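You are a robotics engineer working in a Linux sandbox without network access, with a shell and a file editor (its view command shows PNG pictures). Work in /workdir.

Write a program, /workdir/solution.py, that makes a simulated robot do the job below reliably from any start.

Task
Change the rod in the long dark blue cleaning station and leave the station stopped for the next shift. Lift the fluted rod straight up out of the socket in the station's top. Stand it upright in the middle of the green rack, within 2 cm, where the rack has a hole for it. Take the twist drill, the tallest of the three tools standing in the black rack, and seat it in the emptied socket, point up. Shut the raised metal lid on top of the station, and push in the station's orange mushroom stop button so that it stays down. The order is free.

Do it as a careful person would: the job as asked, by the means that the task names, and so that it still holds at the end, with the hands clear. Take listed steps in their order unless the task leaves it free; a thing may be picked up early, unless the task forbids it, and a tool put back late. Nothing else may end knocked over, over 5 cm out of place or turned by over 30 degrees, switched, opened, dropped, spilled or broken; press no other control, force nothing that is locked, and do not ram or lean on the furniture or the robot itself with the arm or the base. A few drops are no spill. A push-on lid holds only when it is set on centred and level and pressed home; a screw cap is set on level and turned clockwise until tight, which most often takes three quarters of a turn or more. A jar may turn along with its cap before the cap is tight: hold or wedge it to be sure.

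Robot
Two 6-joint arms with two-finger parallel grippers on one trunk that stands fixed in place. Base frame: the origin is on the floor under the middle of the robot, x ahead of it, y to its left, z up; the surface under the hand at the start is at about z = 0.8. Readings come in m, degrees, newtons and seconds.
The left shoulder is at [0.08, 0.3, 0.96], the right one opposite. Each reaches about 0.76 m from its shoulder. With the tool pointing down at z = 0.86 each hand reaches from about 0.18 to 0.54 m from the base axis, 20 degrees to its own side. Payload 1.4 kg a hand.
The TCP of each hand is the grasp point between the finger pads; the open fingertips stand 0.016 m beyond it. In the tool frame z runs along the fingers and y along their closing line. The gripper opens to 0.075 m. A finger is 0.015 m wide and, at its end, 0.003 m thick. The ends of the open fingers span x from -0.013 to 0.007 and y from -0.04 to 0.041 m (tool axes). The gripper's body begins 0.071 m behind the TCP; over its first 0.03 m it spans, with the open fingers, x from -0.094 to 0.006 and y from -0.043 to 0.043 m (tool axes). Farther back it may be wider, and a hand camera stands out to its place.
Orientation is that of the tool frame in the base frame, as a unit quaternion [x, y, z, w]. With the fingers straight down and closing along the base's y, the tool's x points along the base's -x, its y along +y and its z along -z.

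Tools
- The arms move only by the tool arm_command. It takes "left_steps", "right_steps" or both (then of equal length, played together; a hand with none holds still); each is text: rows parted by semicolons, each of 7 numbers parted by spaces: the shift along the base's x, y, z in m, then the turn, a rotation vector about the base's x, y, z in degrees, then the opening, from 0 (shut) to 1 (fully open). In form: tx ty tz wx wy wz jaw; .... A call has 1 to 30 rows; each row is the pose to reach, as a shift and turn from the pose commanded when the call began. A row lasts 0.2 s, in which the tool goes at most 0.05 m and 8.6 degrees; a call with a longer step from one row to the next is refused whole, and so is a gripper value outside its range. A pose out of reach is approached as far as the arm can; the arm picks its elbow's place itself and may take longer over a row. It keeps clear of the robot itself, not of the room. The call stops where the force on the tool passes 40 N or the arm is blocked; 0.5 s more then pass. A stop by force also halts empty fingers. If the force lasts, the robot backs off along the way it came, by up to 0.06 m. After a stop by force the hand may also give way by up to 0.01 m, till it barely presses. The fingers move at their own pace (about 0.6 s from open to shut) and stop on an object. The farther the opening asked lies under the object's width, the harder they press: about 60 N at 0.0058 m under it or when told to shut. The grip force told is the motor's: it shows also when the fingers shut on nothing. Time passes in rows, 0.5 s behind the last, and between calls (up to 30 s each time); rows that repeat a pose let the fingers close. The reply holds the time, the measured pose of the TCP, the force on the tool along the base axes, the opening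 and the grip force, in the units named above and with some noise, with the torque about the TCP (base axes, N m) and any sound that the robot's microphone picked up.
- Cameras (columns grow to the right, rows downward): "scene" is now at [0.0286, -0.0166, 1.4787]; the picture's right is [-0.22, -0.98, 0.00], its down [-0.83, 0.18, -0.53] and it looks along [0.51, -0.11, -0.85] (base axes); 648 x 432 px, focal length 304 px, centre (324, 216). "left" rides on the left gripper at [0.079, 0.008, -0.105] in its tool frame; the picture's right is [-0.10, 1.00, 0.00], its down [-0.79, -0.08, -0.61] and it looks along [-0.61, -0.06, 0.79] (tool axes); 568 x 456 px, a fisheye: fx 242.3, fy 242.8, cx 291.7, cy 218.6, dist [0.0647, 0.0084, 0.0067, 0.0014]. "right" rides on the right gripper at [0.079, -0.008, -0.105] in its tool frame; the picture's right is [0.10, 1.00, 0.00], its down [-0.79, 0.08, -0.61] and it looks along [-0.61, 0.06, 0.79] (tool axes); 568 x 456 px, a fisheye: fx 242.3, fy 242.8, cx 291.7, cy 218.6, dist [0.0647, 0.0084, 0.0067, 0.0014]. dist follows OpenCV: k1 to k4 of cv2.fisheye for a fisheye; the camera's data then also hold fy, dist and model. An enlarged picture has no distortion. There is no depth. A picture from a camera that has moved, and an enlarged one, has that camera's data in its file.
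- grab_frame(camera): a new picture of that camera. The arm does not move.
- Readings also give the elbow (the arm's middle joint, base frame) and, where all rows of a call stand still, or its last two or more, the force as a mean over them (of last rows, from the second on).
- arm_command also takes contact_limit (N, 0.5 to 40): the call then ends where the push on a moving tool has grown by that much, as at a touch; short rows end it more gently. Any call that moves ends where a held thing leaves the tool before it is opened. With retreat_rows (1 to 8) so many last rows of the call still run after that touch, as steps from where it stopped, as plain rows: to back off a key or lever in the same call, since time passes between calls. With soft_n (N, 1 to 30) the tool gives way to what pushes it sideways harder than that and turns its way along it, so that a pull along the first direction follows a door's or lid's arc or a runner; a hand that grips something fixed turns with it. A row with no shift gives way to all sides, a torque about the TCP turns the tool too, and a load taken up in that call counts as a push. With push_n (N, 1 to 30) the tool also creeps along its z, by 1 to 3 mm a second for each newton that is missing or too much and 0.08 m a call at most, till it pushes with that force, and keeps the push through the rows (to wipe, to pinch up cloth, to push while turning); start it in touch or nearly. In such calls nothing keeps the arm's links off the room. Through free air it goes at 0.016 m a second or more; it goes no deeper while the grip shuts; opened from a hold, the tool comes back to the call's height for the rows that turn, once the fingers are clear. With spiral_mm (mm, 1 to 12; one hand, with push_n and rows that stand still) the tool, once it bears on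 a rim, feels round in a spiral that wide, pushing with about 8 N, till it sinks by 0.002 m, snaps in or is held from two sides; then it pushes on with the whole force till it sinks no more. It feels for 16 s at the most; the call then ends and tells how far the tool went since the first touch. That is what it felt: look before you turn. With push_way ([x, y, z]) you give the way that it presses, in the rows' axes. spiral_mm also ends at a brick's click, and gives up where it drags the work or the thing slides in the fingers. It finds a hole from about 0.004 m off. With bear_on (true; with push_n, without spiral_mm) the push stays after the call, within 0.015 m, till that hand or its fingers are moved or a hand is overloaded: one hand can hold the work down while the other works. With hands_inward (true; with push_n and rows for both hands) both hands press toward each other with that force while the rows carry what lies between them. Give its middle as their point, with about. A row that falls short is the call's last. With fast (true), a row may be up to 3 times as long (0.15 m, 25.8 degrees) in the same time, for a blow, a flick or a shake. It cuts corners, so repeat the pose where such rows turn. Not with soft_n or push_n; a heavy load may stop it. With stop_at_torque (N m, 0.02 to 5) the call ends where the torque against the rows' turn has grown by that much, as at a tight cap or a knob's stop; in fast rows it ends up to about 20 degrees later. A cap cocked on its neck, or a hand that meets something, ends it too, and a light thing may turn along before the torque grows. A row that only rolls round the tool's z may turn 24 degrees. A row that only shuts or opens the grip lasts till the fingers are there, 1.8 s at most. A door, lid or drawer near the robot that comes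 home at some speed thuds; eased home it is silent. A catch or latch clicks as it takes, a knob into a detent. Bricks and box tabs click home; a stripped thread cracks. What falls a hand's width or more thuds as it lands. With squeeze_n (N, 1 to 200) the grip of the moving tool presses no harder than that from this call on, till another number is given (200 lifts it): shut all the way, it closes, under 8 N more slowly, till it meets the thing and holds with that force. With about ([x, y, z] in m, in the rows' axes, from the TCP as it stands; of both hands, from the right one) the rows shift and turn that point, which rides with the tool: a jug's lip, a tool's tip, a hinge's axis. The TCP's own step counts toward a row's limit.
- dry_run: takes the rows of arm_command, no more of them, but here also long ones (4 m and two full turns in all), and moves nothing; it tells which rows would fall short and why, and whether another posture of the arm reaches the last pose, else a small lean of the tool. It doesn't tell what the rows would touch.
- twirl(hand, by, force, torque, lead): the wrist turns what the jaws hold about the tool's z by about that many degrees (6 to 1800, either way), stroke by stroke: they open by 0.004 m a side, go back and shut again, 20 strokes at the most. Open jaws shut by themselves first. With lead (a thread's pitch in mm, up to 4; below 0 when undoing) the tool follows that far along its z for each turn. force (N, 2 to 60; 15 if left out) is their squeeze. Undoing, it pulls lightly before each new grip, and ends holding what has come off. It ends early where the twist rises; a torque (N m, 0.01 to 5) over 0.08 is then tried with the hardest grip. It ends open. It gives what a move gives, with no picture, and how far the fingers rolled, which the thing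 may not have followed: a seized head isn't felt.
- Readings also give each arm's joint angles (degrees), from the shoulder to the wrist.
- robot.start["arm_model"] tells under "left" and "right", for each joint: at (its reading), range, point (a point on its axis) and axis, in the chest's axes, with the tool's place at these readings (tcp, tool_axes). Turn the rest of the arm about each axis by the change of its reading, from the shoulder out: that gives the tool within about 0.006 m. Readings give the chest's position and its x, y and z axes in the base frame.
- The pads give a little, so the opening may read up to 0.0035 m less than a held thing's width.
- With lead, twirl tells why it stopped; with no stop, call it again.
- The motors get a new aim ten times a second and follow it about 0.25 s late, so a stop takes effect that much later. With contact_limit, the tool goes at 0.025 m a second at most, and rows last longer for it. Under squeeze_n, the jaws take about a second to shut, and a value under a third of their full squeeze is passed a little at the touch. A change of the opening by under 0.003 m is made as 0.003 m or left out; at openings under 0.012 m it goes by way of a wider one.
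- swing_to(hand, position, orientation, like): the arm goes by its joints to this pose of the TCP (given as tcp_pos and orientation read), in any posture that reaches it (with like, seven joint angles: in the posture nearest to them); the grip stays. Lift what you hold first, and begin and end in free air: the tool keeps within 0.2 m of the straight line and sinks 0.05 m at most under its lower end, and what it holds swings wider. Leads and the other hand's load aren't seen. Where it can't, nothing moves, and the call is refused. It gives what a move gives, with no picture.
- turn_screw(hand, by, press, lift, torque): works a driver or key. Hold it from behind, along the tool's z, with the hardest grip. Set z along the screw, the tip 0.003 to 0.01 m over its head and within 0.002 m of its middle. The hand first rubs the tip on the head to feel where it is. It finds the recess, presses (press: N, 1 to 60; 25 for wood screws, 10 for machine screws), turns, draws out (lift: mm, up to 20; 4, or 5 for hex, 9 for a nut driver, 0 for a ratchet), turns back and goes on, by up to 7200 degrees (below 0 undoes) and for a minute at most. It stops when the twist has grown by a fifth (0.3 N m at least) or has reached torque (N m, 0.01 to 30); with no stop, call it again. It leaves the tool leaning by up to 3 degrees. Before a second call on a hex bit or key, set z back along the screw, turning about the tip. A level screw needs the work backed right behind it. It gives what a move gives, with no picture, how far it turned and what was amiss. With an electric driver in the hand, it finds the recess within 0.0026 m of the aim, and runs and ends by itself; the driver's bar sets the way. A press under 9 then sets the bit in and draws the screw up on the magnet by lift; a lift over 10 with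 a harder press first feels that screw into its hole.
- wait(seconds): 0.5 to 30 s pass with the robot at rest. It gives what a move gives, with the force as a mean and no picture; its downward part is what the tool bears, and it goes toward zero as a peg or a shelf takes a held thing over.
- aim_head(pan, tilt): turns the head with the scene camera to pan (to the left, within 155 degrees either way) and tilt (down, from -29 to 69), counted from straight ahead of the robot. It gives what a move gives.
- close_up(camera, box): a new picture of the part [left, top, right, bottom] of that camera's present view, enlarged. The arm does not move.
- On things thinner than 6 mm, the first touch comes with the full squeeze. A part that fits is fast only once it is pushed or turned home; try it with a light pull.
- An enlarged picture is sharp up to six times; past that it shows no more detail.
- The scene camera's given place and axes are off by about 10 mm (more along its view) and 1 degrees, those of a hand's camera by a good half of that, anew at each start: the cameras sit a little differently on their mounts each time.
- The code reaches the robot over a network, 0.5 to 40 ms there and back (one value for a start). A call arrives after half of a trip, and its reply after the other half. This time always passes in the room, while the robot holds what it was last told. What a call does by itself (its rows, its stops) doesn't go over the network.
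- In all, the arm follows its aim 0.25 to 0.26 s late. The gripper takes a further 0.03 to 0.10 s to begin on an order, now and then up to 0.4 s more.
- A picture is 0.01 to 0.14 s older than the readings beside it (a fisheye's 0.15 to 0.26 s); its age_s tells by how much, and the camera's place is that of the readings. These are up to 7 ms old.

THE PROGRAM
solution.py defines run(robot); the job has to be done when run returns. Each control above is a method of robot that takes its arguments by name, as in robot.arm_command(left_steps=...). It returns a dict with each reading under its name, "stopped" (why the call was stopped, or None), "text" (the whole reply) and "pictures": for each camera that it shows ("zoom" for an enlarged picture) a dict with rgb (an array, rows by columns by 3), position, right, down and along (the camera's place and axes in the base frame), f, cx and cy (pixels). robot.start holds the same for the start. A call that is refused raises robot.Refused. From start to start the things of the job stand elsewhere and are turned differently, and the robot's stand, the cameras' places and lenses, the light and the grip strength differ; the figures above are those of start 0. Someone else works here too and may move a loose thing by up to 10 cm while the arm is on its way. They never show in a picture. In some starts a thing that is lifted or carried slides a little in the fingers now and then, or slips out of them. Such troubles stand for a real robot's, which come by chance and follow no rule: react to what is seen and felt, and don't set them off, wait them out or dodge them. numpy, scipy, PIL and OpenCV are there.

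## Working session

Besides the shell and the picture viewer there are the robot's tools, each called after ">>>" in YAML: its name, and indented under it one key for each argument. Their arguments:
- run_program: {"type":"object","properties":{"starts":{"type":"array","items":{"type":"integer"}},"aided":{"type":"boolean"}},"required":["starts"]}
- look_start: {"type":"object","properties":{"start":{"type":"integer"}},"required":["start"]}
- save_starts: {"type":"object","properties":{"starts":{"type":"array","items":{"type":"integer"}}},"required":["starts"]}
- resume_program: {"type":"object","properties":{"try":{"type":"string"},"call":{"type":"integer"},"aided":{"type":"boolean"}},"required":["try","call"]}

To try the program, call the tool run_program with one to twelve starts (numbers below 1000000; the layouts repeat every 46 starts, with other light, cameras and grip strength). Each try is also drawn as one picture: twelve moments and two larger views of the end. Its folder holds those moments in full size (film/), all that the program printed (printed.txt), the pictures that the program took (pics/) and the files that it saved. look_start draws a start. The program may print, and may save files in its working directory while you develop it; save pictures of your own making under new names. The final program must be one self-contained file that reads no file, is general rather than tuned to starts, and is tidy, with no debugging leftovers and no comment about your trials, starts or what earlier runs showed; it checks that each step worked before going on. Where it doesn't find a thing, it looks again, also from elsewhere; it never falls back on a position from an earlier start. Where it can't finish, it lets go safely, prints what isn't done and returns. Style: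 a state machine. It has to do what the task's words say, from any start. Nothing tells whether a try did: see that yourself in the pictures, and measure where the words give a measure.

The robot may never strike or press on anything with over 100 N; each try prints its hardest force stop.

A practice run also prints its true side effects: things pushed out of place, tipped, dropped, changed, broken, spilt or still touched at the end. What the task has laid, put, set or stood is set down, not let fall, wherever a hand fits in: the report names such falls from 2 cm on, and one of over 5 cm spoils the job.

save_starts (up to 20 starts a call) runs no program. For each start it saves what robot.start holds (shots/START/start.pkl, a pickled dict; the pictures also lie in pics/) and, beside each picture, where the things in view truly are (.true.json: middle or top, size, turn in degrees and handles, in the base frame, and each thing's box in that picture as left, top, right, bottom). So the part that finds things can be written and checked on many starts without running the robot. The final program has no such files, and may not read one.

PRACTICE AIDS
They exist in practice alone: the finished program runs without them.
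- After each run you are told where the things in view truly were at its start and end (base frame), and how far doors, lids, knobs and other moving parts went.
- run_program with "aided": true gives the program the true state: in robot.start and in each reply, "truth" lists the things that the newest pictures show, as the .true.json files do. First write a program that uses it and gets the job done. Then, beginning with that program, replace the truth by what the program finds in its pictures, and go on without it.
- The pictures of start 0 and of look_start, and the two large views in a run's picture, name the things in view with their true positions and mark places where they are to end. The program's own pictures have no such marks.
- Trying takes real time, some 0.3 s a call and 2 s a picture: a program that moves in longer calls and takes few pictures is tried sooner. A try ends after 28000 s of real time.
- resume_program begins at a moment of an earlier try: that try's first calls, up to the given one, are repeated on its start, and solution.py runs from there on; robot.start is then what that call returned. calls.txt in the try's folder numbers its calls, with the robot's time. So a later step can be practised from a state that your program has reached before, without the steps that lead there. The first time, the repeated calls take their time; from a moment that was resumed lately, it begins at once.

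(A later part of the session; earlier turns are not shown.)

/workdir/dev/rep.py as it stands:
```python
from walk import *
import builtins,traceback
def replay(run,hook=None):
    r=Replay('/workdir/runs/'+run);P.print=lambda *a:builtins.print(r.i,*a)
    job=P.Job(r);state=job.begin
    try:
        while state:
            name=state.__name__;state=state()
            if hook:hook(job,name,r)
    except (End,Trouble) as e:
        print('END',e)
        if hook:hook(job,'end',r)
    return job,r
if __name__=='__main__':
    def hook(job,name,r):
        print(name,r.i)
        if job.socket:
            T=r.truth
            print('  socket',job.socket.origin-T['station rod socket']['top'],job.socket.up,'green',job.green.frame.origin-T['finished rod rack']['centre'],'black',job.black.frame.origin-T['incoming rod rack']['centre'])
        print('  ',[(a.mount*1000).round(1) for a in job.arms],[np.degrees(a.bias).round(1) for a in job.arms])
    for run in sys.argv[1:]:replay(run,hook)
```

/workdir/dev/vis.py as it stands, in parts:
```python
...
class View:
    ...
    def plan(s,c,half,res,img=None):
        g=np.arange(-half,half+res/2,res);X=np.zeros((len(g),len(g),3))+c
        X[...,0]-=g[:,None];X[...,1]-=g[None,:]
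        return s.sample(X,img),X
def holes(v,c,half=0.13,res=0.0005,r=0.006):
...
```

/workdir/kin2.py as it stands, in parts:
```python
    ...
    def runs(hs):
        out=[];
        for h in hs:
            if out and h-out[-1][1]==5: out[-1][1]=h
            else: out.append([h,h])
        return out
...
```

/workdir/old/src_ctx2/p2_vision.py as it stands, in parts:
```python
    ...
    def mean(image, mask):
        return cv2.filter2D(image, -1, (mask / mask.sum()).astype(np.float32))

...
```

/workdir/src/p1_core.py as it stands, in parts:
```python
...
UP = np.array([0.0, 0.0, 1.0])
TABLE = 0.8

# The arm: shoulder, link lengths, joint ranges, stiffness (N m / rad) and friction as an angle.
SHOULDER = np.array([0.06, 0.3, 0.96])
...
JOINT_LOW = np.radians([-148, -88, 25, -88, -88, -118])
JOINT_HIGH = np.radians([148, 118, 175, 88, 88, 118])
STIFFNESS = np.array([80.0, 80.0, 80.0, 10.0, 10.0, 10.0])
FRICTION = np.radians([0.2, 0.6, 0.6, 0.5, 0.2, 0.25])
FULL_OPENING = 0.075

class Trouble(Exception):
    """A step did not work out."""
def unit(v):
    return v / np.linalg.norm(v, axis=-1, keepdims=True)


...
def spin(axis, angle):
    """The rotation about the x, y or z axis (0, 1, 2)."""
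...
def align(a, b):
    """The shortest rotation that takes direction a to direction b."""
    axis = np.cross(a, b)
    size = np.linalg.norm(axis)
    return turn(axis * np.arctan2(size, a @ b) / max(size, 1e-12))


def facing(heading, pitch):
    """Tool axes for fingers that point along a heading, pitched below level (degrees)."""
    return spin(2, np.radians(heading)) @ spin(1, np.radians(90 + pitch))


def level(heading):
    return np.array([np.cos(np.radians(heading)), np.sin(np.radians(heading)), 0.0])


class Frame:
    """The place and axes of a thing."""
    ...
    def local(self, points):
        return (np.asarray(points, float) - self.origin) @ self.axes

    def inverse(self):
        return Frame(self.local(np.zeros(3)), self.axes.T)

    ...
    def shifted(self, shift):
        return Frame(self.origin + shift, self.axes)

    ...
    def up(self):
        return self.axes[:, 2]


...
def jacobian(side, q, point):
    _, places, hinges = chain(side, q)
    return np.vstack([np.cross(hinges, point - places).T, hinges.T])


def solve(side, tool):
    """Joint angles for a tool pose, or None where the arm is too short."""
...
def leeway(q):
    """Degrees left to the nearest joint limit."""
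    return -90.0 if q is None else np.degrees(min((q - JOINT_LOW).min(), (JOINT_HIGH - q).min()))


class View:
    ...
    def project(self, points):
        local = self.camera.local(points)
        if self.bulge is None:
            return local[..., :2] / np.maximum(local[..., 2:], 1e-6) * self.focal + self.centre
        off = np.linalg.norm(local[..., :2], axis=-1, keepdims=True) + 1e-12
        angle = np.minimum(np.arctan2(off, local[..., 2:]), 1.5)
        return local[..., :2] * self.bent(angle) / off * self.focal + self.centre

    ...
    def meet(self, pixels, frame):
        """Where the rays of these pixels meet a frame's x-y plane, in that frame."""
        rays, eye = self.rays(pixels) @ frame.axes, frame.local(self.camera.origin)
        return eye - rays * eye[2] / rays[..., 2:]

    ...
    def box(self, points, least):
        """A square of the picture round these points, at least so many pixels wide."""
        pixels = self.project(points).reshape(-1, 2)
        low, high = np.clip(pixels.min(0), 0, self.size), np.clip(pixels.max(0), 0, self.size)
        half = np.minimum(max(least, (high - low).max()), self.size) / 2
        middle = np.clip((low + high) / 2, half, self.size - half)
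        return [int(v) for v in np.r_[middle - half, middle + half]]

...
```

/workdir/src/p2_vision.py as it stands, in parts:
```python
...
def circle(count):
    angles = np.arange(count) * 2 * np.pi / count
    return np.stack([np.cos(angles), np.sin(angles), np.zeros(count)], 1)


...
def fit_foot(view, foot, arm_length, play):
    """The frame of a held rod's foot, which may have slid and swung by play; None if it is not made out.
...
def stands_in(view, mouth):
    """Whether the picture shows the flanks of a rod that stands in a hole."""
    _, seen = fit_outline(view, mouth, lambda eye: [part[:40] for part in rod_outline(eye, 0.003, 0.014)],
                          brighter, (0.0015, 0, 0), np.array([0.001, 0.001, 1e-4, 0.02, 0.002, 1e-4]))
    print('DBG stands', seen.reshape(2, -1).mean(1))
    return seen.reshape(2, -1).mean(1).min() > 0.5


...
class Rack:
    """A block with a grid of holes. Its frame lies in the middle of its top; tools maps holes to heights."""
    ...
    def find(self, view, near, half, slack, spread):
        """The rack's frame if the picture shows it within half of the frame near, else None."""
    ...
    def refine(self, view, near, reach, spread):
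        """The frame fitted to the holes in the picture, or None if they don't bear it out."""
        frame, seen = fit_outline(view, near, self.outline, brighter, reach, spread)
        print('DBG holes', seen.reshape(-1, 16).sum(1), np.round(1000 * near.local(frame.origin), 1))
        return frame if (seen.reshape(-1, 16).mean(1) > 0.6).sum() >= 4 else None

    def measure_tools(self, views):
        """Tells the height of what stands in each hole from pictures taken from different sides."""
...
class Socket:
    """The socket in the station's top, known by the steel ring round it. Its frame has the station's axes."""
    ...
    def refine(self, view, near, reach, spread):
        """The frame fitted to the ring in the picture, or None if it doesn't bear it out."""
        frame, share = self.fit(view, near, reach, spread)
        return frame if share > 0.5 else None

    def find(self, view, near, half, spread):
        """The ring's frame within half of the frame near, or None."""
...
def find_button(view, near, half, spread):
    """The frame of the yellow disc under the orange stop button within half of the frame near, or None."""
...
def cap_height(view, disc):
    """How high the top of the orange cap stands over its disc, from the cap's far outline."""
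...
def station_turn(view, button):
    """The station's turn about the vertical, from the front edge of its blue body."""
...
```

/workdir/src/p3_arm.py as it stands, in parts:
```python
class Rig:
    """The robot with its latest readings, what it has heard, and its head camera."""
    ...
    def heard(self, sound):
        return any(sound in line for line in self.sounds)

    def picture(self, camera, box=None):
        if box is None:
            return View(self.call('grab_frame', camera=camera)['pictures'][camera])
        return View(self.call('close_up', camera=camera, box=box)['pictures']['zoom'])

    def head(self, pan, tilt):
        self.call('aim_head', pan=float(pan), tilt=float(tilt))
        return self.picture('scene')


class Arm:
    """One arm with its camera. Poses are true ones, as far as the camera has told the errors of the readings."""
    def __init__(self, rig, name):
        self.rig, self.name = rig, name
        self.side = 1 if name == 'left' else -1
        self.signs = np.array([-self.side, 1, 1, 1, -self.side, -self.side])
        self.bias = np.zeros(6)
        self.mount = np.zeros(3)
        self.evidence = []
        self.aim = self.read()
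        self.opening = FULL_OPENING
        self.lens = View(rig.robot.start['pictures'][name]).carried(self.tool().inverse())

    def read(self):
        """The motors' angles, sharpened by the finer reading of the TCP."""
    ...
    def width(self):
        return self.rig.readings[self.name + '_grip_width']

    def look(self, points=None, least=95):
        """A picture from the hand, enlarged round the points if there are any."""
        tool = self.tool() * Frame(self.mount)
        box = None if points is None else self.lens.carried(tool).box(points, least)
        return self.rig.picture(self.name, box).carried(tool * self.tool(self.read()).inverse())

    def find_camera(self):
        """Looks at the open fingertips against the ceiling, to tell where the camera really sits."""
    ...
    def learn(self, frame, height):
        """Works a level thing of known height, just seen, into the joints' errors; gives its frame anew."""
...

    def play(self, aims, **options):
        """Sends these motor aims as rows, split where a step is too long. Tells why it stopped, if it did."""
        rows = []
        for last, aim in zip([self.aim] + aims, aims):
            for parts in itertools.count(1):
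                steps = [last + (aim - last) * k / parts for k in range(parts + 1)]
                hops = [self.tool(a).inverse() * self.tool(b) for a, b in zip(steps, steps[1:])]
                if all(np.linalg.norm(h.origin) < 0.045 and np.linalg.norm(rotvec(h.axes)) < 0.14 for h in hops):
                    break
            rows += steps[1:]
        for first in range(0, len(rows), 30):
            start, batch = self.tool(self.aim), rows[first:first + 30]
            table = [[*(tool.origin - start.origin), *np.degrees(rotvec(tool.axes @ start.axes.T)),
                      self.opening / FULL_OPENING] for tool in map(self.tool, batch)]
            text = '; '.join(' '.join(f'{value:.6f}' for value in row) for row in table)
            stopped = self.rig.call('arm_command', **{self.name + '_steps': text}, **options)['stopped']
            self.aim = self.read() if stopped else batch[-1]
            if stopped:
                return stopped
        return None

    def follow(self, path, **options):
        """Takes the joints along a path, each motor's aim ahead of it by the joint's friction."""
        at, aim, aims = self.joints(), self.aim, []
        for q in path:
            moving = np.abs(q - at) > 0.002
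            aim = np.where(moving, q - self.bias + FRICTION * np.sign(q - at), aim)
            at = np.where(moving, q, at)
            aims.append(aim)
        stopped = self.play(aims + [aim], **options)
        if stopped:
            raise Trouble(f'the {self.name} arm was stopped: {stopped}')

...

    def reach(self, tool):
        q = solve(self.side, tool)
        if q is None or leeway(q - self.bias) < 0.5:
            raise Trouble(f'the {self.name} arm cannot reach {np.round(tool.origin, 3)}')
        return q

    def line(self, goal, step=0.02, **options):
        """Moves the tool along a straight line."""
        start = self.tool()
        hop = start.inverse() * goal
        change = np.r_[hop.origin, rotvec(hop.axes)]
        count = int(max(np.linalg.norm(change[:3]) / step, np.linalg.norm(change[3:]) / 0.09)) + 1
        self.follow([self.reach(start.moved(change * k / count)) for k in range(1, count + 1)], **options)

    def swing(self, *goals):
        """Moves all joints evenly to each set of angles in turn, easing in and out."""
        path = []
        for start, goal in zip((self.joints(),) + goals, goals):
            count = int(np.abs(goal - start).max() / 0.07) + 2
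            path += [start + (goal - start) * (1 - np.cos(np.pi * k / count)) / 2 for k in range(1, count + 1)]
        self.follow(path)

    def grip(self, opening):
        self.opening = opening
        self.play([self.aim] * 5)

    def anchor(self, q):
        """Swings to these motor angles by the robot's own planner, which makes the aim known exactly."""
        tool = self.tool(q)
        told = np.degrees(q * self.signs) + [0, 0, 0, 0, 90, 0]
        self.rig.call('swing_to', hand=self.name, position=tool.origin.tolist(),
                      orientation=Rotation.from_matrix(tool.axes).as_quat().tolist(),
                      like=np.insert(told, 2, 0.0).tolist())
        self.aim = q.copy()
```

```bash
cd /workdir; python3 - <<'E'
p='src/p1_core.py';s=open(p).read()
s=s.replace("""FRICTION = np.radians([0.2, 0.6, 0.6, 0.5, 0.2, 0.25])
""","""FRICTION = np.radians([0.2, 0.0, 0.5, 0.5, 0.2, 0.25])
FRICTION_BY_REACH = np.radians([0.0, 1.4, 0.0, 0.0, 0.0, 0.0])
""").replace("and friction as an angle.","and friction as an angle,\n# which at the shoulder grows with each metre of reach.")
open(p,'w').write(s)
p='src/p3_arm.py';s=open(p).read()
a=s.index('    def follow(');b=s.index('    def reach(')
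s=s[:a]+'''    def friction(self, q):
        return FRICTION + FRICTION_BY_REACH * np.linalg.norm((self.tool(q).origin - SHOULDER * [1, self.side, 1])[:2])

    def follow(self, path, afresh=False):
        """Takes the joints along a path, each motor's aim ahead of it by the joint's friction.

        What the motors now lag beyond that is kept up on short moves, and dropped if the move starts afresh.
        """
        at, aims = self.joints(), []
        lag = 0 if afresh else np.clip(self.aim - self.read() - self.way * self.friction(at), -0.035, 0.035)
        for q in path:
            moving = np.abs(q - at) > 0.001
            self.way = np.where(moving, np.sign(q - at), self.way)
            at = np.where(moving, q, at)
            aims.append(np.clip(at - self.bias + lag + self.way * self.friction(at), JOINT_LOW, JOINT_HIGH))
        stopped = self.play(aims + aims[-1:])
        if stopped:
            raise Trouble(f'the {self.name} arm was stopped: {stopped}')

    def steer(self, held, goal, rise_weight=1.0):
        """One small step that brings a held frame to the goal's place and its up to the goal's.

        A joint that turns back must cross its friction, which is never exact, so it rather stays.
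        """
        q = self.joints()
        foot = self.tool() * held
        weights = np.array([1, 1, rise_weight, 0.03, 0.03])
        miss = np.r_[goal.origin - foot.origin, np.cross(foot.up, goal.up)[:2]] * weights
        moves = jacobian(self.side, q, foot.origin)[:5] * weights[:, None]
        effort = np.array([0.15, 0.02, 0.02, 0.015, 0.015, 0.03])
        options = []
        for free in itertools.product((0, 1), repeat=6):
            some = moves * free
            change = np.linalg.solve(some.T @ some + np.diag(effort ** 2), some.T @ miss)
            doubt = np.linalg.norm(moves, axis=0) * np.where(change * self.way < 0, 0.003, 0.0005) * free
            options.append((np.sum(np.r_[moves @ change - miss, effort * change, doubt] ** 2), change))
        self.follow([q + min(options, key=lambda option: option[0])[1]])

'''+s[b:]
s=s.replace("""        self.aim = self.read()
        self.opening""","""        self.aim = self.read()
        self.way = np.zeros(6)
        self.opening""")
s=s.replace("def line(self, goal, step=0.02, **options):","def line(self, goal, step=0.02):").replace("for k in range(1, count + 1)], **options)","for k in range(1, count + 1)])")
s=s.replace("        self.follow(path)\n","        self.follow(path, afresh=True)\n")
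s=s.replace("def play(self, aims, **options):","def play(self, aims):").replace("text}, **options)['stopped']","text})['stopped']")
s=s.replace("""            self.aim = self.read() if stopped else batch[-1]
            if stopped:
                return stopped
""","""            if stopped:
                self.aim, self.way = self.read(), np.zeros(6)
                return stopped
            self.aim = batch[-1]
""")
s=s.replace("        self.aim = q.copy()\n","        self.aim, self.way = q.copy(), np.zeros(6)\n")
open(p,'w').write(s)
E
cat > src/p4_plan.py <<'E'
ROD_LENGTH, DRILL_LENGTH = 0.1, 0.089
GRIP_BELOW_TOP, GRIP_OPENING = 0.012, 0.03
TIP = FINGERTIPS.mean(0)

# Balls (x, y, z, radius in the tool frame) that cover the camera, its stalk, the gripper and the fingers.
HAND_BALLS = np.array([[0.085, 0, -0.113, 0.017], [0.06, 0, -0.11, 0.012], [0.035, 0, -0.11, 0.012],
                       *([-0.005, y, -0.085, 0.02] for y in (-0.045, -0.015, 0.015, 0.045)),
                       *([-0.005, y, -0.045, 0.014] for y in (-0.025, 0.025)),
                       *([-0.002, y, z, 0.009] for y in (-0.015, 0.015) for z in (-0.018, 0.007)),
                       [-0.03, 0, -0.13, 0.04], [-0.044, 0, -0.19, 0.04]])


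def grasp(length, pitch):
    """The frame of a rod's foot in the tool frame, when the rod is held near its top by fingers of this pitch."""
    axes = facing(0, pitch).T
    return Frame(-(length - GRIP_BELOW_TOP) * axes[:, 2], axes)


def headed(frame, heading):
    """The frame with the same place and up, and its x along a heading."""
    return Frame(frame.origin, align(UP, frame.up) @ spin(2, np.radians(heading)))


def bearing(side, point):
    """The heading from a shoulder to a point."""
    return np.degrees(np.arctan2(point[1] - SHOULDER[1] * side, point[0] - SHOULDER[0]))


def folded(swivel):
    return np.r_[swivel, np.radians([-20, 115, 50, 0, 0])]


def raised(q, degrees):
    """Joint angles with the hand lifted."""
    return np.clip(q + np.radians([0, -0.3, -1, 0.8, 0, 0]) * degrees, JOINT_LOW + 0.08, JOINT_HIGH - 0.08)


def block(frame, low, high):
    return frame, np.array(low), np.array(high)


def clearance(tool, blocks, balls=HAND_BALLS):
    """The least distance from the balls on the tool to the blocks."""
    centres = tool(balls[:, :3])
    gaps = [np.linalg.norm(np.maximum(np.maximum(low - frame.local(centres), frame.local(centres) - high), 0), axis=1)
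            for frame, low, high in blocks]
    return (np.min(gaps, 0) - balls[:, 3]).min()


class Hole:
    """One hole of a rack, or the socket."""

    def __init__(self, holder, index):
        self.holder, self.index = holder, index

    def mouth(self, heading=0.0):
        frame = self.holder.frame
        return headed(Frame(frame(self.holder.holes[self.index]), frame.axes), heading)

    def pose(self, held, heading, height, back=0.0):
        """The tool's pose with a held rod's foot at a height over the mouth."""
        return self.mouth(heading) * Frame([-back, 0, height]) * held.inverse()

    def best_heading(self, arm, held, blocks):
        """The best heading for working a rod at this hole, after its score: under zero where none will do."""
        best = (-99.0, 0.0)
        others = [self.holder.frame(self.holder.holes[index]) for index in self.holder.tools if index != self.index]
        for heading in bearing(arm.side, self.mouth().origin) + np.arange(-125, 126, 2.5):
            tools = [self.pose(held, heading, height) for height in (-self.holder.depth, 0.02)]
            joints = [solve(arm.side, tool) for tool in tools]
            if any(q is None for q in joints):
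                continue
            room = min(leeway(q - arm.bias) for q in joints)
            gap = min(clearance(tool, blocks) for tool in tools)
            score = min(room - 2, 1000 * gap - 3, 10) + min(gap, 0.04) * 50 - abs(joints[0][4])
            for ahead, beside, _ in map(self.mouth(heading).local, others):
                score -= max(0.0, 1 - abs(beside) / 0.022) * (8 if ahead < 0 else 3)
            best = max(best, (score, heading))
        return best
E
cat > src/p5_job.py <<'E'
class Job:
    """The state machine. Each state is a method that checks its own work and gives the next state."""

    def __init__(self, robot):
        self.rig = Rig(robot)
        self.arms = [Arm(self.rig, 'left'), Arm(self.rig, 'right')]
        self.worker = None
        self.green, self.black, self.socket = Rack('green rack', 3, True), Rack('black rack', 4, False), Socket()
        self.button = None
        self.held = None
        self.done = set()

    # ---- getting about ----

    def nearer(self, point):
        return self.arms[int(point[1] < 0)]

    def blocks(self, but=None):
        """What the hands must keep clear of, but for the tool in one hole."""
        station = self.socket.frame
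        found = [block(Frame([0, 0, 0]), [0, -2, 0], [2, 2, TABLE + 0.016]),
                 block(Frame([0, 0, 0]), [-1, -0.45, 0], [0.17, 0.45, 0.89]),
                 block(station, [-0.087, -0.46, -0.1], [0.2, 0.45, 0.0]),
                 block(self.button, [-0.025, -0.05, 0], [0.15, 0.05, CAP_HEIGHT])]
        if 'lid' not in self.done:
            found.append(block(station, [-0.02, -0.07, 0], [0.065, -0.02, 0.145]))
        found += [block(rack.frame, [*-rack.half, -0.04], [*rack.half, 0]) for rack in (self.green, self.black)]
        for holder in (self.green, self.black, self.socket):
            found += [block(Hole(holder, index).mouth(), [-ROD_RADIUS, -ROD_RADIUS, 0], [ROD_RADIUS, ROD_RADIUS, height])
                      for index, height in holder.tools.items()
                      if not (but and holder is but.holder and index == but.index)]
        return found

    def travel(self, arm, goal):
        """Takes an arm to these joint angles over the things on the bench, by the shortest way that is clear."""
        start, blocks, balls = arm.joints(), self.blocks(), HAND_BALLS
        if self.held and arm is self.worker:
            balls = np.vstack([balls, np.c_[self.held(np.outer([0, 0.02, 0.04, 0.06], UP)), np.full(4, 0.008)]])
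        if abs(start[0]) > 1.3 and start[1] < -0.3:
            arm.swing(folded(goal[0]))
            start = arm.joints()

        def gap(stops):
            return min(clearance(arm.tool(a + (b - a) * part), blocks, balls)
                       for a, b in zip([start] + stops, stops) for part in np.linspace(0, 1, 16))

        enough = min(0.035, *(clearance(arm.tool(q), blocks, balls) - 0.002 for q in (start, goal)))
        ways = [[goal]] + [[raised(start, by), raised(goal, by), goal] for by in (12, 25)]
        arm.swing(*max(ways, key=lambda stops: min(gap(stops), enough)))

    def park(self, arm):
        if abs(arm.joints()[0]) < 1.3:
            self.travel(arm, folded(arm.joints()[0]))
        arm.swing(folded(1.4 * arm.side))

    def view_from(self, arm, point, stands):
        """Goes to the first stand (heading, pitch, way back, height) that the arm reaches with ease."""
        for heading, pitch, back, height in stands:
            q = solve(arm.side, Frame(point - back * level(heading) + height * UP, facing(heading, pitch)))
            if q is not None and leeway(q - arm.bias) > 4:
                return self.travel(arm, q)
        raise Trouble(f'the {arm.name} hand cannot get a view of {np.round(point, 2)}')

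    def hover(self, hole, held, heading, height):
        """The tool's pose over a hole, drawn back as far as the arm's length asks."""
        for back in np.arange(0, 0.1, 0.005):
            tool = hole.pose(held, heading, height, back)
            q = solve(self.worker.side, tool)
            if q is not None and leeway(q - self.worker.bias) > (3 + 100 * back):
                return tool
        return hole.pose(held, heading, height)

    # ---- looking ----

    def search(self, rack):
        """Finds a rack with the head, sweeping the bench."""
        for tilt_by, x in ((0, 0.36), (6, 0.45), (-6, 0.28)):
            for y in sorted((0.0, 0.3, -0.3, 0.6, -0.6), key=lambda y: abs(y - rack.frame.origin[1])):
                near = Frame([x, y, RACK_TOP], rack.frame.axes)
                view = self.rig.head(np.degrees(np.arctan2(y, x)), min(62 - 25 * abs(y) + tilt_by, 68))
                view = self.rig.picture('scene', view.box(near(circle(16) * 0.24), 120))
                frame = rack.find(view, near, 0.26, 0.15, FROM_HEAD)
                if frame:
                    view = self.rig.picture('scene', self.rig.picture('scene').box(frame(rack.holes * 2.4), 110))
                    frame = rack.refine(view, frame, (0.004, 0.004, 0.01), FROM_HEAD)
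                if frame:
                    rack.frame, rack.overview = frame, (view, frame)
                    return
        raise Trouble(f'the {rack.name} was not found')

    def sight_rack(self, rack):
        """Looks at a rack from above with the hand's camera, and learns the arm's errors from it."""
        arm = self.worker
        for attempt, back in enumerate((0.0, 0.1, 0.0, 0.05)):
            if attempt == 2:
                self.park(arm)
                self.search(rack)
            middle = rack.frame.origin
            heading = bearing(arm.side, middle)
            self.view_from(arm, middle, [(heading, pitch, back, 0.16 + back / 2) for pitch in (60, 70, 80, 90, 45)])
            frame = rack.find(arm.look(), headed(Frame(middle), bearing(0, SHOULDER + rack.frame.axes[:, 0])), 0.19, 0.4, LOOSE)
            if frame:
                view = arm.look(frame(rack.holes * 1.5) + np.array([0, 0.08])[:, None, None] * UP)
                frame = rack.refine(view, frame, (0.003, 0.003, 0.006), LOOSE)
            if frame:
                rack.measure_tools([rack.overview, (view, frame)])
                print('DBG tools', rack.name, {k: round(float(v), 3) for k, v in rack.tools.items()})
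                rack.frame = arm.learn(frame, RACK_TOP)
                return view, frame
        raise Trouble(f'the {rack.name} is not where it was seen')

    def sight_station(self, arm, near, finder, size):
        """Finds the socket's ring or the button's disc with the hand's camera, and learns the arm's errors."""
        heading = bearing(arm.side, near.origin)
        for aside, height in ((0, 0.14), (12, 0.12), (-12, 0.16)):
            self.view_from(arm, near.origin, [(heading + aside, pitch, back, height)
                                              for back in (0.11, 0.14, 0.17) for pitch in (35, 28)])
            frame = finder(arm.look(near(circle(8) * 0.1)), near, 0.08, LOOSE)
            frame = frame and finder(arm.look(frame(circle(8) * size)), frame, 0.01, LOOSE)
            if frame:
                frame = arm.learn(frame, STATION_TOP)
                return Frame(frame.origin, align(near.up, frame.up) @ near.axes)
        raise Trouble('a part of the station is not where it was expected')

    def sight(self, holder):
        if holder is self.socket:
            holder.frame = self.sight_station(self.worker, holder.frame, holder.find, 0.03)
        else:
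            self.sight_rack(holder)

    def track(self, holder, must=True):
        """Follows the socket or a rack from close by. Gives the picture, or None if it was not made out."""
        near = holder.frame
        around = near(holder.holes[:, None] + circle(8) * 0.022)
        view = self.worker.look(np.vstack([*around, near(0.02 * UP)]))
        for reach in ((0.004, 0.003, 0.004), (0.014, 0.01, 0.014)):
            frame = holder.refine(view, near, reach, TIGHT if holder is self.socket else LOOSE)
            if frame:
                holder.frame = frame
                return view
        if must:
            raise Trouble(f'the {holder.name} was lost from view')
        return None

    # ---- handling rods ----

    def holding(self):
        return 0.005 < self.worker.width() < 0.013

    def check_hold(self):
        if not self.holding():
            self.held = None
            raise Trouble('the fingers hold nothing')

    def take(self, hole, length, target):
        """Lifts a rod straight out of its hole, in a grasp that suits the hole that it goes to as well."""
        arm, depth = self.worker, hole.holder.depth
        plans = []
        for pitch in (25, 22.5, 20, 17.5, 15, 12.5, 10):
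            held = grasp(length, pitch)
            (here, heading), (there, _) = (h.best_heading(arm, held, self.blocks(hole)) for h in (hole, target))
            plans.append((min(here, there, 7) + 0.1 * pitch, heading, held))
        score, heading, held = max(plans, key=lambda plan: plan[0])
        print('DBG plan', np.round([p[0] for p in plans], 1), round(heading - bearing(arm.side, hole.mouth().origin)))
        arm.grip(GRIP_OPENING)
        self.travel(arm, arm.reach(self.hover(hole, held, heading, 0.05)))
        arm.line(self.hover(hole, held, heading, 0.014))
        self.track(hole.holder)
        arm.line(hole.pose(held, heading, 0.008 - depth), step=0.008)
        for _ in range(6):
            self.track(hole.holder, must=False) if hole.holder is self.socket else None
            bottom = hole.mouth(heading) * Frame(-depth * UP)
            foot = bottom.inverse() * arm.tool() * held
            print('DBG pick', np.round(1000 * foot.origin, 1), np.round(np.degrees(foot.up[:2]), 1))
            if np.abs(foot.origin / [0.0025, 0.0015, 0.002]).max() < 1 and np.abs(foot.up[:2]).max() < 0.035:
                break
            arm.steer(held, bottom)
        arm.grip(0.0)
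        self.check_hold()
        if hole.holder is self.socket:
            self.track(hole.holder, must=False)
        found = arm.tool().inverse() * hole.mouth(heading) * Frame(-depth * UP)
        self.held = Frame(found.origin * [1, 0, 1], align(held.up, unit(found.up * [1, 0, 1])) @ held.axes)
        print('DBG held', arm.width(), np.round(1000 * found.origin, 1), np.round(found.up, 3))
        hole.holder.tools.pop(hole.index, None)
        arm.line(arm.tool().shifted((depth + 0.008) * hole.mouth().up), step=0.004)
        arm.line(self.hover(hole, self.held, heading, 0.06))
        self.check_hold()

    def measure_held(self, play):
        """Tells from a close picture how the rod now sits in the fingers."""
        arm = self.worker
        foot = arm.tool() * self.held
        view = arm.look(foot([[0, 0, -play - 0.004], [0, 0, play + 0.016]]))
        foot = fit_foot(view, foot, -self.held.local(np.zeros(3))[2] * -1, play)
        if foot:
            self.held = arm.tool().inverse() * foot
        return foot is not None

    def find_mouth(self, hole, heading):
        """Steers the held rod's foot over a hole and into its mouth."""
        arm, aim, misses, measured = self.worker, np.zeros(3), 0, 0
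        for _ in range(45):
            self.check_hold()
            self.track(hole.holder)
            mouth = hole.mouth(heading)
            height = mouth.local((arm.tool() * self.held).origin)[2]
            if measured < 2 and 0.005 < height < 0.028:
                measured += self.measure_held(0.004 if measured else 0.014) * (1 if height > 0.013 else 2)
            foot = mouth.inverse() * arm.tool() * self.held
            height, off = foot.origin[2], np.linalg.norm((foot.origin - aim)[:2])
            print('DBG seek', np.round(1000 * foot.origin, 1), np.round(np.degrees(foot.up[:2]), 1), misses)
            if height < -0.004:
                return
            if misses >= 3:
                aim = -np.sign(aim + 1e-6) * [0.0012, 0, 0] * (aim[0] >= 0)
                misses = measured = 0
            if measured < 2:
                goal = 0.009
            elif off > 0.0012:
                goal = np.clip(height - 0.003, 0.0025, 0.006)
            elif height > 0.0045:
                goal = 0.002
            else:
                goal, misses = -0.006, misses + 1
            arm.steer(self.held, mouth * Frame(aim + goal * UP), 0.5)
        raise Trouble(f'the hole of the {hole.holder.name} was not found')

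    def put(self, hole, length):
        """Sets the held rod down to the bottom of a hole, lets go and lifts the hand off it."""
        arm, depth = self.worker, hole.holder.depth
        self.sight(hole.holder)
        self.check_hold()
        score, heading = hole.best_heading(arm, self.held, self.blocks())
        print('DBG put', round(score, 1), round(heading - bearing(arm.side, hole.mouth().origin)))
        if score < -2:
            raise Trouble(f'the {hole.holder.name} is out of reach')
        self.travel(arm, arm.reach(self.hover(hole, self.held, heading, 0.065)))
        arm.line(self.hover(hole, self.held, heading, 0.022), step=0.01)
        self.find_mouth(hole, heading)
        for extra in (0.0, 0.003, 0.005, 0.008, 0.01):
            left = depth + hole.mouth().local((arm.tool() * self.held).origin)[2]
            print('DBG seat', np.round(1000 * hole.mouth(heading).local((arm.tool() * self.held).origin), 1))
            if extra and left < 0.0025:
                break
            arm.line(arm.tool().shifted(-(left + extra) * hole.mouth().up), step=0.004)
        arm.grip(GRIP_OPENING)
        held, self.held = self.held, None
        hole.holder.tools[hole.index] = length - depth
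        arm.line(arm.tool().shifted(0.028 * UP), step=0.007)
        arm.line(self.hover(hole, held, heading, 0.016, 0.03) if False else self.hover(hole, held, heading, 0.016))
        view = self.track(hole.holder)
        standing = stands_in(view, hole.mouth(heading))
        arm.line(self.hover(hole, held, heading, 0.05))
        if not standing:
            raise Trouble(f'nothing stands in the {hole.holder.name}')

    # ---- the states ----

    def begin(self):
        for arm in self.arms:
            arm.swing(arm.joints() + np.radians([0, -12, -10, 5, 0, 0]))
            arm.anchor(np.radians([40 * arm.side, -20, 100, -15, 0, 0]))
            arm.find_camera()
            arm.swing(folded(1.4 * arm.side))
        return self.survey

    def survey(self):
        for pan, tilt in ((0, 48), (-25, 45), (25, 45), (-50, 40), (0, 30)):
            view = self.rig.head(pan, tilt)
            button = find_button(view, Frame([0.7, 0, STATION_TOP]), (0.3, 0.8), FROM_HEAD)
            if button:
                break
        else:
            raise Trouble('the stop button was not found')
        place = view.meet(view.project(button.origin), Frame(STATION_TOP * UP)) + STATION_TOP * UP
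        self.button = Frame(place, spin(2, station_turn(view, place)))
        self.socket.frame = self.button * Frame(BUTTON_TO_SOCKET)
        self.socket.tools[0] = ROD_LENGTH - self.socket.depth
        for rack, beside in ((self.green, 0.05), (self.black, -0.15)):
            rack.frame = Frame([0.35, self.socket.frame.origin[1] + beside, RACK_TOP])
            self.search(rack)
        self.worker = self.nearer(self.socket.frame.origin)
        return self.press_button

    def press_button(self):
        arm = self.nearer(self.button.origin)
        arm.grip(0.0)
        disc = self.sight_station(arm, self.button, find_button, 0.065)
        heading = bearing(arm.side, disc.origin)

        def over(height):
            return Frame(disc(height * UP), facing(heading, pitch)) * Frame(-TIP)

        for pitch in (40, 35, 30, 25, 20, 15):
            if leeway(solve(arm.side, over(0.06))) > 10:
                break
        arm.line(over(CAP_HEIGHT + 0.025))
        view = arm.look(disc(circle(8) * 0.06))
        disc = find_button(view, disc, 0.01, LOOSE) or disc
        print('DBG cap before', cap_height(view, disc), pitch)
        self.rig.sounds.clear()
        arm.line(over(CAP_HEIGHT - 0.002), step=0.006)
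        touch, rest = arm.read(), arm.aim
        give = jacobian(arm.side, arm.joints(), arm.tool()(TIP))[:3].T @ -disc.up / STIFFNESS
        for force in range(4, 21, 2):
            if arm.play([touch + give * (force - part) for part in (1.5, 1, 0.5, 0)]) or self.rig.heard('click'):
                break
        print('DBG force', force, self.rig.sounds, disc.local(arm.tool()(TIP)))
        arm.play([arm.aim + (rest - arm.aim) * part for part in (0.3, 0.6, 0.8, 1.0)])
        arm.swing(arm.reach(over(CAP_HEIGHT + 0.025)))
        view = arm.look(disc(circle(8) * 0.06))
        disc = find_button(view, disc, 0.01, LOOSE)
        down = self.rig.heard('click') or (disc and cap_height(view, disc) < CAP_HEIGHT - 0.7 * CAP_TRAVEL)
        print('DBG cap after', disc and cap_height(view, disc))
        arm.line(arm.tool().shifted(0.04 * UP - 0.1 * level(heading)))
        if not down:
            raise Trouble('the stop button did not stay down')
        self.done.add('button')
        if arm is not self.worker:
            self.park(arm)
        return self.inspect

    def inspect(self):
        for rack in (self.black, self.green):
            self.sight_rack(rack)
        return self.shut_lid

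    def shut_lid(self):
        arm = self.worker
        arm.grip(0.0)
        self.sight(self.socket)

        def at(x, y, z):
            """The fingertips at a place by the socket, or as near as the arm is long."""
            place = self.socket.frame([x, y, z])
            for short in np.arange(0, 0.04, 0.002):
                tool = Frame(place, facing(bearing(arm.side, place), 8)) * Frame(-TIP - short * UP)
                if leeway(solve(arm.side, tool)) > 4:
                    break
            print('DBG short', short) if short else None
            return tool

        arm.line(at(-0.09, -0.005, 0.085))
        self.track(self.socket, must=False)
        self.rig.sounds.clear()
        arm.line(at(-0.04, -0.005, 0.106))
        arm.line(at(-0.002, -0.012, 0.106), step=0.01)
        for y, z in ((-0.065, 0.1), (-0.095, 0.088), (-0.11, 0.08), (-0.12, 0.072), (-0.13, 0.066)):
            arm.line(at(-0.002, y, z), step=0.008)
            print('DBG lid', y, self.rig.sounds)
            if self.rig.heard('click'):
                break
        arm.line(at(-0.06, -0.06, 0.11))
        if not self.rig.heard('click'):
            raise Trouble('the lid did not fall shut')
        self.done.add('lid')
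        return self.take_rod

    def take_rod(self):
        self.take(Hole(self.socket, 0), ROD_LENGTH, Hole(self.green, 4))
        return self.stand_rod

    def stand_rod(self):
        self.put(Hole(self.green, 4), ROD_LENGTH)
        self.done.add('rod')
        return self.take_drill

    def take_drill(self):
        self.sight_rack(self.black)
        self.take(Hole(self.black, max(self.black.tools, key=self.black.tools.get)), DRILL_LENGTH, Hole(self.socket, 0))
        return self.seat_drill

    def seat_drill(self):
        self.put(Hole(self.socket, 0), DRILL_LENGTH)
        self.done.add('drill')
        return self.finish

    def finish(self):
        self.park(self.worker)
        return None


def run(robot):
    job = Job(robot)
    state = job.begin
    while state:
        print('DBG state', state.__name__)
        state = state()
E
sed -i 's/-self.held.local(np.zeros(3))\[2\] \* -1/self.held.local(np.zeros(3))[2]/; s/self.hover(hole, held, heading, 0.016, 0.03) if False else //' src/p5_job.py
cd dev; python3 -c "import walk"
```

```text
(no output)
```

>>> run_program:
  starts: [1,8]
  aided: true

```text
start 1: the program ran to its end; ended at 109 s after 78 calls; force stops 0; side effects: task rod tipped; fluted ball-nose rod was let fall 4 cm into its place; picture: runs/017_start1/film.png
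truly, at the start (base frame, m): fluted ball-nose rod middle [0.742, 0.061, 0.906], turned 0.0 degrees; finished rod rack middle [0.28, 0.128, 0.817], turned 49.0 degrees; carbide drill middle [0.366, -0.119, 0.852], turned 141.0 degrees; station rod socket top [0.742, 0.061, 0.856], turned 0.0 degrees; demagnetiser lid middle [0.764, 0.01, 0.946], turned to 105.0 degrees (shut 0.0, open 105.0); station emergency stop middle [0.696, -0.337, 0.899], slid to 0.0 (shut 0.0, open 0.006); thick end mill middle [0.451, 0.348, 0.81], turned -90.0 degrees; red rod tray middle [0.451, 0.36, 0.808], turned 0.0 degrees; green rod tray middle [0.451, 0.22, 0.808], turned 0.0 degrees; grey rod tray middle [0.535, -0.32, 0.808], turned 0.0 degrees; carbide rod blank middle [0.535, -0.358, 0.809], turned -90.0 degrees; short end mill middle [0.334, 0.131, 0.844], turned 49.0 degrees; short end mill middle [0.404, -0.119, 0.844], turned -125.0 degrees; incoming rod rack middle [0.366, -0.1, 0.817], turned 0.0 degrees; short end mill middle [0.328, -0.081, 0.844], turned 47.0 degrees
truly, at the end (base frame, m): fluted ball-nose rod middle [0.71, 0.107, 0.879], turned 26.0 degrees; finished rod rack middle [0.28, 0.128, 0.817], turned 49.0 degrees; carbide drill middle [0.366, -0.119, 0.852], turned 141.0 degrees; station rod socket top [0.742, 0.061, 0.856], turned 0.0 degrees; demagnetiser lid middle [0.764, -0.073, 0.874], turned to -0.0 degrees (shut 0.0, open 105.0); station emergency stop middle [0.696, -0.337, 0.893], slid to 0.006 (shut 0.0, open 0.006); steel setting block middle [1.018, 0.032, 0.811], turned 0.0 degrees; green rod tray middle [0.451, 0.22, 0.808], turned 0.0 degrees; short end mill middle [0.404, -0.119, 0.844], turned -125.0 degrees; short end mill middle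 [0.334, 0.131, 0.844], turned 49.0 degrees
truly, parts that move: demagnetiser lid turns from 0 (shut) to 105 (open) degrees: 105 at the start, -0 to 105 on the way, -0 at the end; station emergency stop slides from 0 (shut) to 6 (open) mm: 0 at the start, 0 to 6 on the way, 6 at the end; station power selector turns from 0 (shut) to 60 (open) degrees: 60 at the start, 60 to 60 on the way, 60 at the end; stop button slides from 0 (shut) to 4 (open) mm: -0 at the start, -0 to -0 on the way, -0 at the end; blow button slides from 0 (shut) to 4 (open) mm: -0 at the start, -0 to -0 on the way, -0 at the end; reset button slides from 0 (shut) to 4 (open) mm: -0 at the start, -0 to -0 on the way, -0 at the end; demag button slides from 0 (shut) to 4 (open) mm: -0 at the start, -0 to -0 on the way, -0 at the end
EXC Trouble('the left arm was stopped: stopped in row 5 (left hand): the held thing left the tool; the commanded pose is now the measured one')

start 8: the program ran to its end; ended at 135 s after 104 calls; force stops 0; side effects: none; picture: runs/017_start8/film.png
truly, at the start (base frame, m): fluted ball-nose rod middle [0.742, 0.311, 0.906], turned 0.0 degrees; finished rod rack middle [0.453, 0.308, 0.817], turned 91.0 degrees; carbide drill middle [0.403, 0.131, 0.852], turned 141.0 degrees; station rod socket top [0.742, 0.311, 0.856], turned 0.0 degrees; demagnetiser lid middle [0.764, 0.26, 0.946], turned to 105.0 degrees (shut 0.0, open 105.0); station emergency stop middle [0.696, -0.087, 0.899], slid to 0.0 (shut 0.0, open 0.006); short end mill middle [0.49, 0.347, 0.844], turned 91.0 degrees; short end mill middle [0.365, 0.169, 0.844], turned 47.0 degrees; incoming rod rack middle [0.403, 0.15, 0.817], turned 0.0 degrees; short end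 mill middle [0.441, 0.131, 0.844], turned -125.0 degrees; green rod tray middle [0.488, 0.47, 0.808], turned 0.0 degrees; carbide rod blank middle [0.535, -0.108, 0.809], turned -90.0 degrees; grey rod tray middle [0.535, -0.07, 0.808], turned 0.0 degrees; thick end mill middle [0.488, 0.598, 0.81], turned -90.0 degrees; tube cap middle [0.5, -0.615, 0.901], turned 0.0 degrees; red rod tray middle [0.488, 0.61, 0.808], turned 0.0 degrees
truly, at the end (base frame, m): fluted ball-nose rod middle [0.49, 0.309, 0.858], turned 1.0 degrees; finished rod rack middle [0.49, 0.309, 0.817], turned 93.0 degrees; carbide drill middle [0.403, 0.131, 0.852], turned 141.0 degrees; station rod socket top [0.742, 0.311, 0.856], turned 0.0 degrees; demagnetiser lid middle [0.764, 0.177, 0.874], turned to -0.0 degrees (shut 0.0, open 105.0); station emergency stop middle [0.696, -0.087, 0.893], slid to 0.006 (shut 0.0, open 0.006); short end mill middle [0.526, 0.349, 0.844], turned 93.0 degrees; short end mill middle [0.365, 0.169, 0.844], turned 47.0 degrees; short end mill middle [0.441, 0.131, 0.844], turned -125.0 degrees; incoming rod rack middle [0.403, 0.15, 0.817], turned 0.0 degrees; green rod tray middle [0.488, 0.47, 0.808], turned 0.0 degrees; thick end mill middle [0.488, 0.598, 0.81], turned -90.0 degrees; red rod tray middle [0.488, 0.61, 0.808], turned 0.0 degrees; tube cap middle [0.5, -0.615, 0.901], turned 0.0 degrees; grey rod tray middle [0.535, -0.07, 0.808], turned 0.0 degrees; packing tube middle [0.5, -0.615, 0.85], turned 0.0 degrees
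truly, parts that move: demagnetiser lid turns from 0 (shut) to 105 (open) degrees: 105 at the start, -0 to 105 on the way, -0 at the end; station emergency stop slides from 0 (shut) to 6 (open) mm: 0 at the start, 0 to 6 on the way, 6 at the end; gauge lifting lever slides from 0 (shut) to 22 (open) mm: -0 at the start, -0 to -0 on the way, -0 at the end; blow button slides from 0 (shut) to 4 (open) mm: -0 at the start, -0 to -0 on the way, -0 at the end; stop button slides from 0 (shut) to 4 (open) mm: -0 at the start, -0 to -0 on the way, -0 at the end; demag button slides from 0 (shut) to 4 (open) mm: -0 at the start, -0 to -0 on the way, -0 at the end; reset button slides from 0 (shut) to 4 (open) mm: -0 at the start, -0 to -0 on the way, -0 at the end; station power selector turns from 0 (shut) to 60 (open) degrees: 60 at the start, 60 to 60 on the way, 60 at the end
EXC Trouble('nothing stands in the green rack')
```

```bash
cd /workdir; grep -v "^ \|Traceback" runs/017_start1/dbg.txt | cut -c1-120 | sed 's/DBG //' | tail -32;  grep -v "^ \|Traceback" runs/017_start8/dbg.txt | sed 's/DBG //' | cut -c1-120| tail -52
```

```text
37 force 8 ['heard: click'] [-0.0002 -0.0005  0.0264]
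40 disc 0.82 0.66
40 cap after 0.02460000000000003
43 state inspect
48 holes [15 13  4  8 16  7 13 12 14  7 14 11] [ 1.4 -1.1 -1. ]
48 tools black rack {2: 0.053, 5: 0.066, 9: 0.05}
51 holes [13 15 16 16 16 16 15 16  4] [-0.1 -0.1  1.6]
51 tools green rack {8: 0.051}
51 state shut_lid
54 ring 0.88 [ 9.8 -4.7 -4.7]
54 ring 0.43 [ 5.6 -2.6 -0.5]
54 ring 0.31 [-15.8  12.3  10.8]
55 ring 0.88 [-3.4 -0.8  2.1]
55 ring 0.24 [ 2.2 -0.5 -0.7]
57 ring 0.79 [ 2.4 -5.4  1. ]
60 lid -0.065 []
60 short 0.002
61 lid -0.095 ['heard: click']
62 state take_rod
62 plan [-96.5 -96.8 -97.  -97.2   2.7   0.9  -5. ] 0
66 ring 0.76 [-1.   3.9  0.3]
68 ring 0.68 [-0.9  0.5  0. ]
68 pick [ 3.2 -1.5 23.4] [-1.2  0. ]
70 ring 0.65 [-0.6 -0.2 -0.3]
70 pick [-0.1  1.1  5.3] [-0.3 -0.5]
72 ring 0.65 [-0.4 -0.1 -1.1]
72 pick [0.1 1.2 5.1] [-0.4 -0.5]
74 ring 0.68 [ 0.4 -0.1  0.8]
74 pick [0.3 0.2 1.1] [-0.6 -0.6]
76 ring 0.71 [-0.1  0.2 -0.1]
76 held 0.0087 [86.4  0.1 22.2] [-0.969  0.012 -0.247]
prog.Trouble: the left arm was stopped: stopped in row 5 (left hand): the held thing left the tool; the commanded pose i
39 force 8 ['heard: click'] [-0.0002  0.0002  0.0251]
42 disc 0.76 0.69
42 cap after 0.025000000000000036
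45 state inspect
49 holes [11 11  4  8 13  4 15 12 16  7 16 14] [ 1.  -0.1  1. ]
49 tools black rack {2: 0.063, 5: 0.065, 9: 0.05}
52 holes [14 15 16 16 15 16 16 16  5] [1.  0.6 0.4]
52 tools green rack {8: 0.05}
52 state shut_lid
55 ring 0.28 [-46.   11.9  22.4]
55 ring 0.88 [-5.8  0.3  3.4]
55 ring 0.18 [-2.1 -0.9 -0.2]
56 ring 0.88 [ 3.6 -1.1 -0.8]
58 ring 0.79 [ 1.  -3.1  1.4]
61 lid -0.065 []
62 lid -0.095 []
63 lid -0.11 ['heard: click']
64 state take_rod
64 plan [ 9.5  9.2  9.   8.8  8.5  2.3 -3.8] 0
68 ring 0.82 [-1.1  2.9  1.4]
70 ring 0.83 [-0.4 -0.1 -1.4]
70 pick [ 0.7 -1.6 14. ] [-0.4 -0.1]
72 ring 0.76 [-0.1 -0.2  0.4]
72 pick [-1.4 -0.3 -2.4] [ 0.1 -0.1]
74 ring 0.75 [ 0.9 -0.2  0.7]
74 pick [-0.9  1.  -1.6] [-0.1 -0.6]
76 ring 0.72 [-0.5  0.1 -0.6]
76 held 0.0088 [78.3 -1.1 37. ] [-0.908  0.01  -0.418]
78 state stand_rod
81 holes [14 14 16 14  2 16 15  1  5] [0.6 0.3 1.6]
81 tools green rack {8: 0.05}
81 put 11.2 0
84 holes [16  8  2 15 16 16 15  9  7] [-1.5 -1.   3.4]
85 foot [0.4  0.3  0.55] [ 3.1  0.1 -2.3]
85 seek [ 0.8  1.4 16.9] [0.2 0. ] 0
87 holes [16 16 12 15 15 16 16  1  7] [-0.6  0.2 -0.5]
88 foot [0.7  0.85 1.  ] [2.2 0.2 0.2]
88 seek [ 3.   0.7 10.3] [-5.6 -0.2] 0
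90 holes [16 14 16 15 13 16 16  2  7] [ 0.9 -0.3  0.4]
90 seek [-2.   0.7  5.3] [-2.8 -0.1] 0
92 holes [16 15 16 15  7 16 14  1  7] [ 0.   0.3 -0.6]
92 seek [-0.3 -0.7  1.5] [-2.  0.] 0
94 holes [16 15 16 15  7 16 16  1  7] [-0.4 -0.2  0.2]
94 seek [ 1.3 -0.7 -5.4] [-0.8 -0. ] 1
94 seat [ 1.3 -0.7 -5.4]
95 seat [  7.6  -0.6 -17. ]
96 seat [ 18.7  -0.8 -17.3]
97 seat [ 31.2  -0.9 -18. ]
98 seat [ 44.2  -0.8 -18.5]
103 holes [ 0  0  0 14 15 16 14  7 16] [-0.3 -2.4  0. ]
103 stands [0. 0.]
prog.Trouble: nothing stands in the green rack
```

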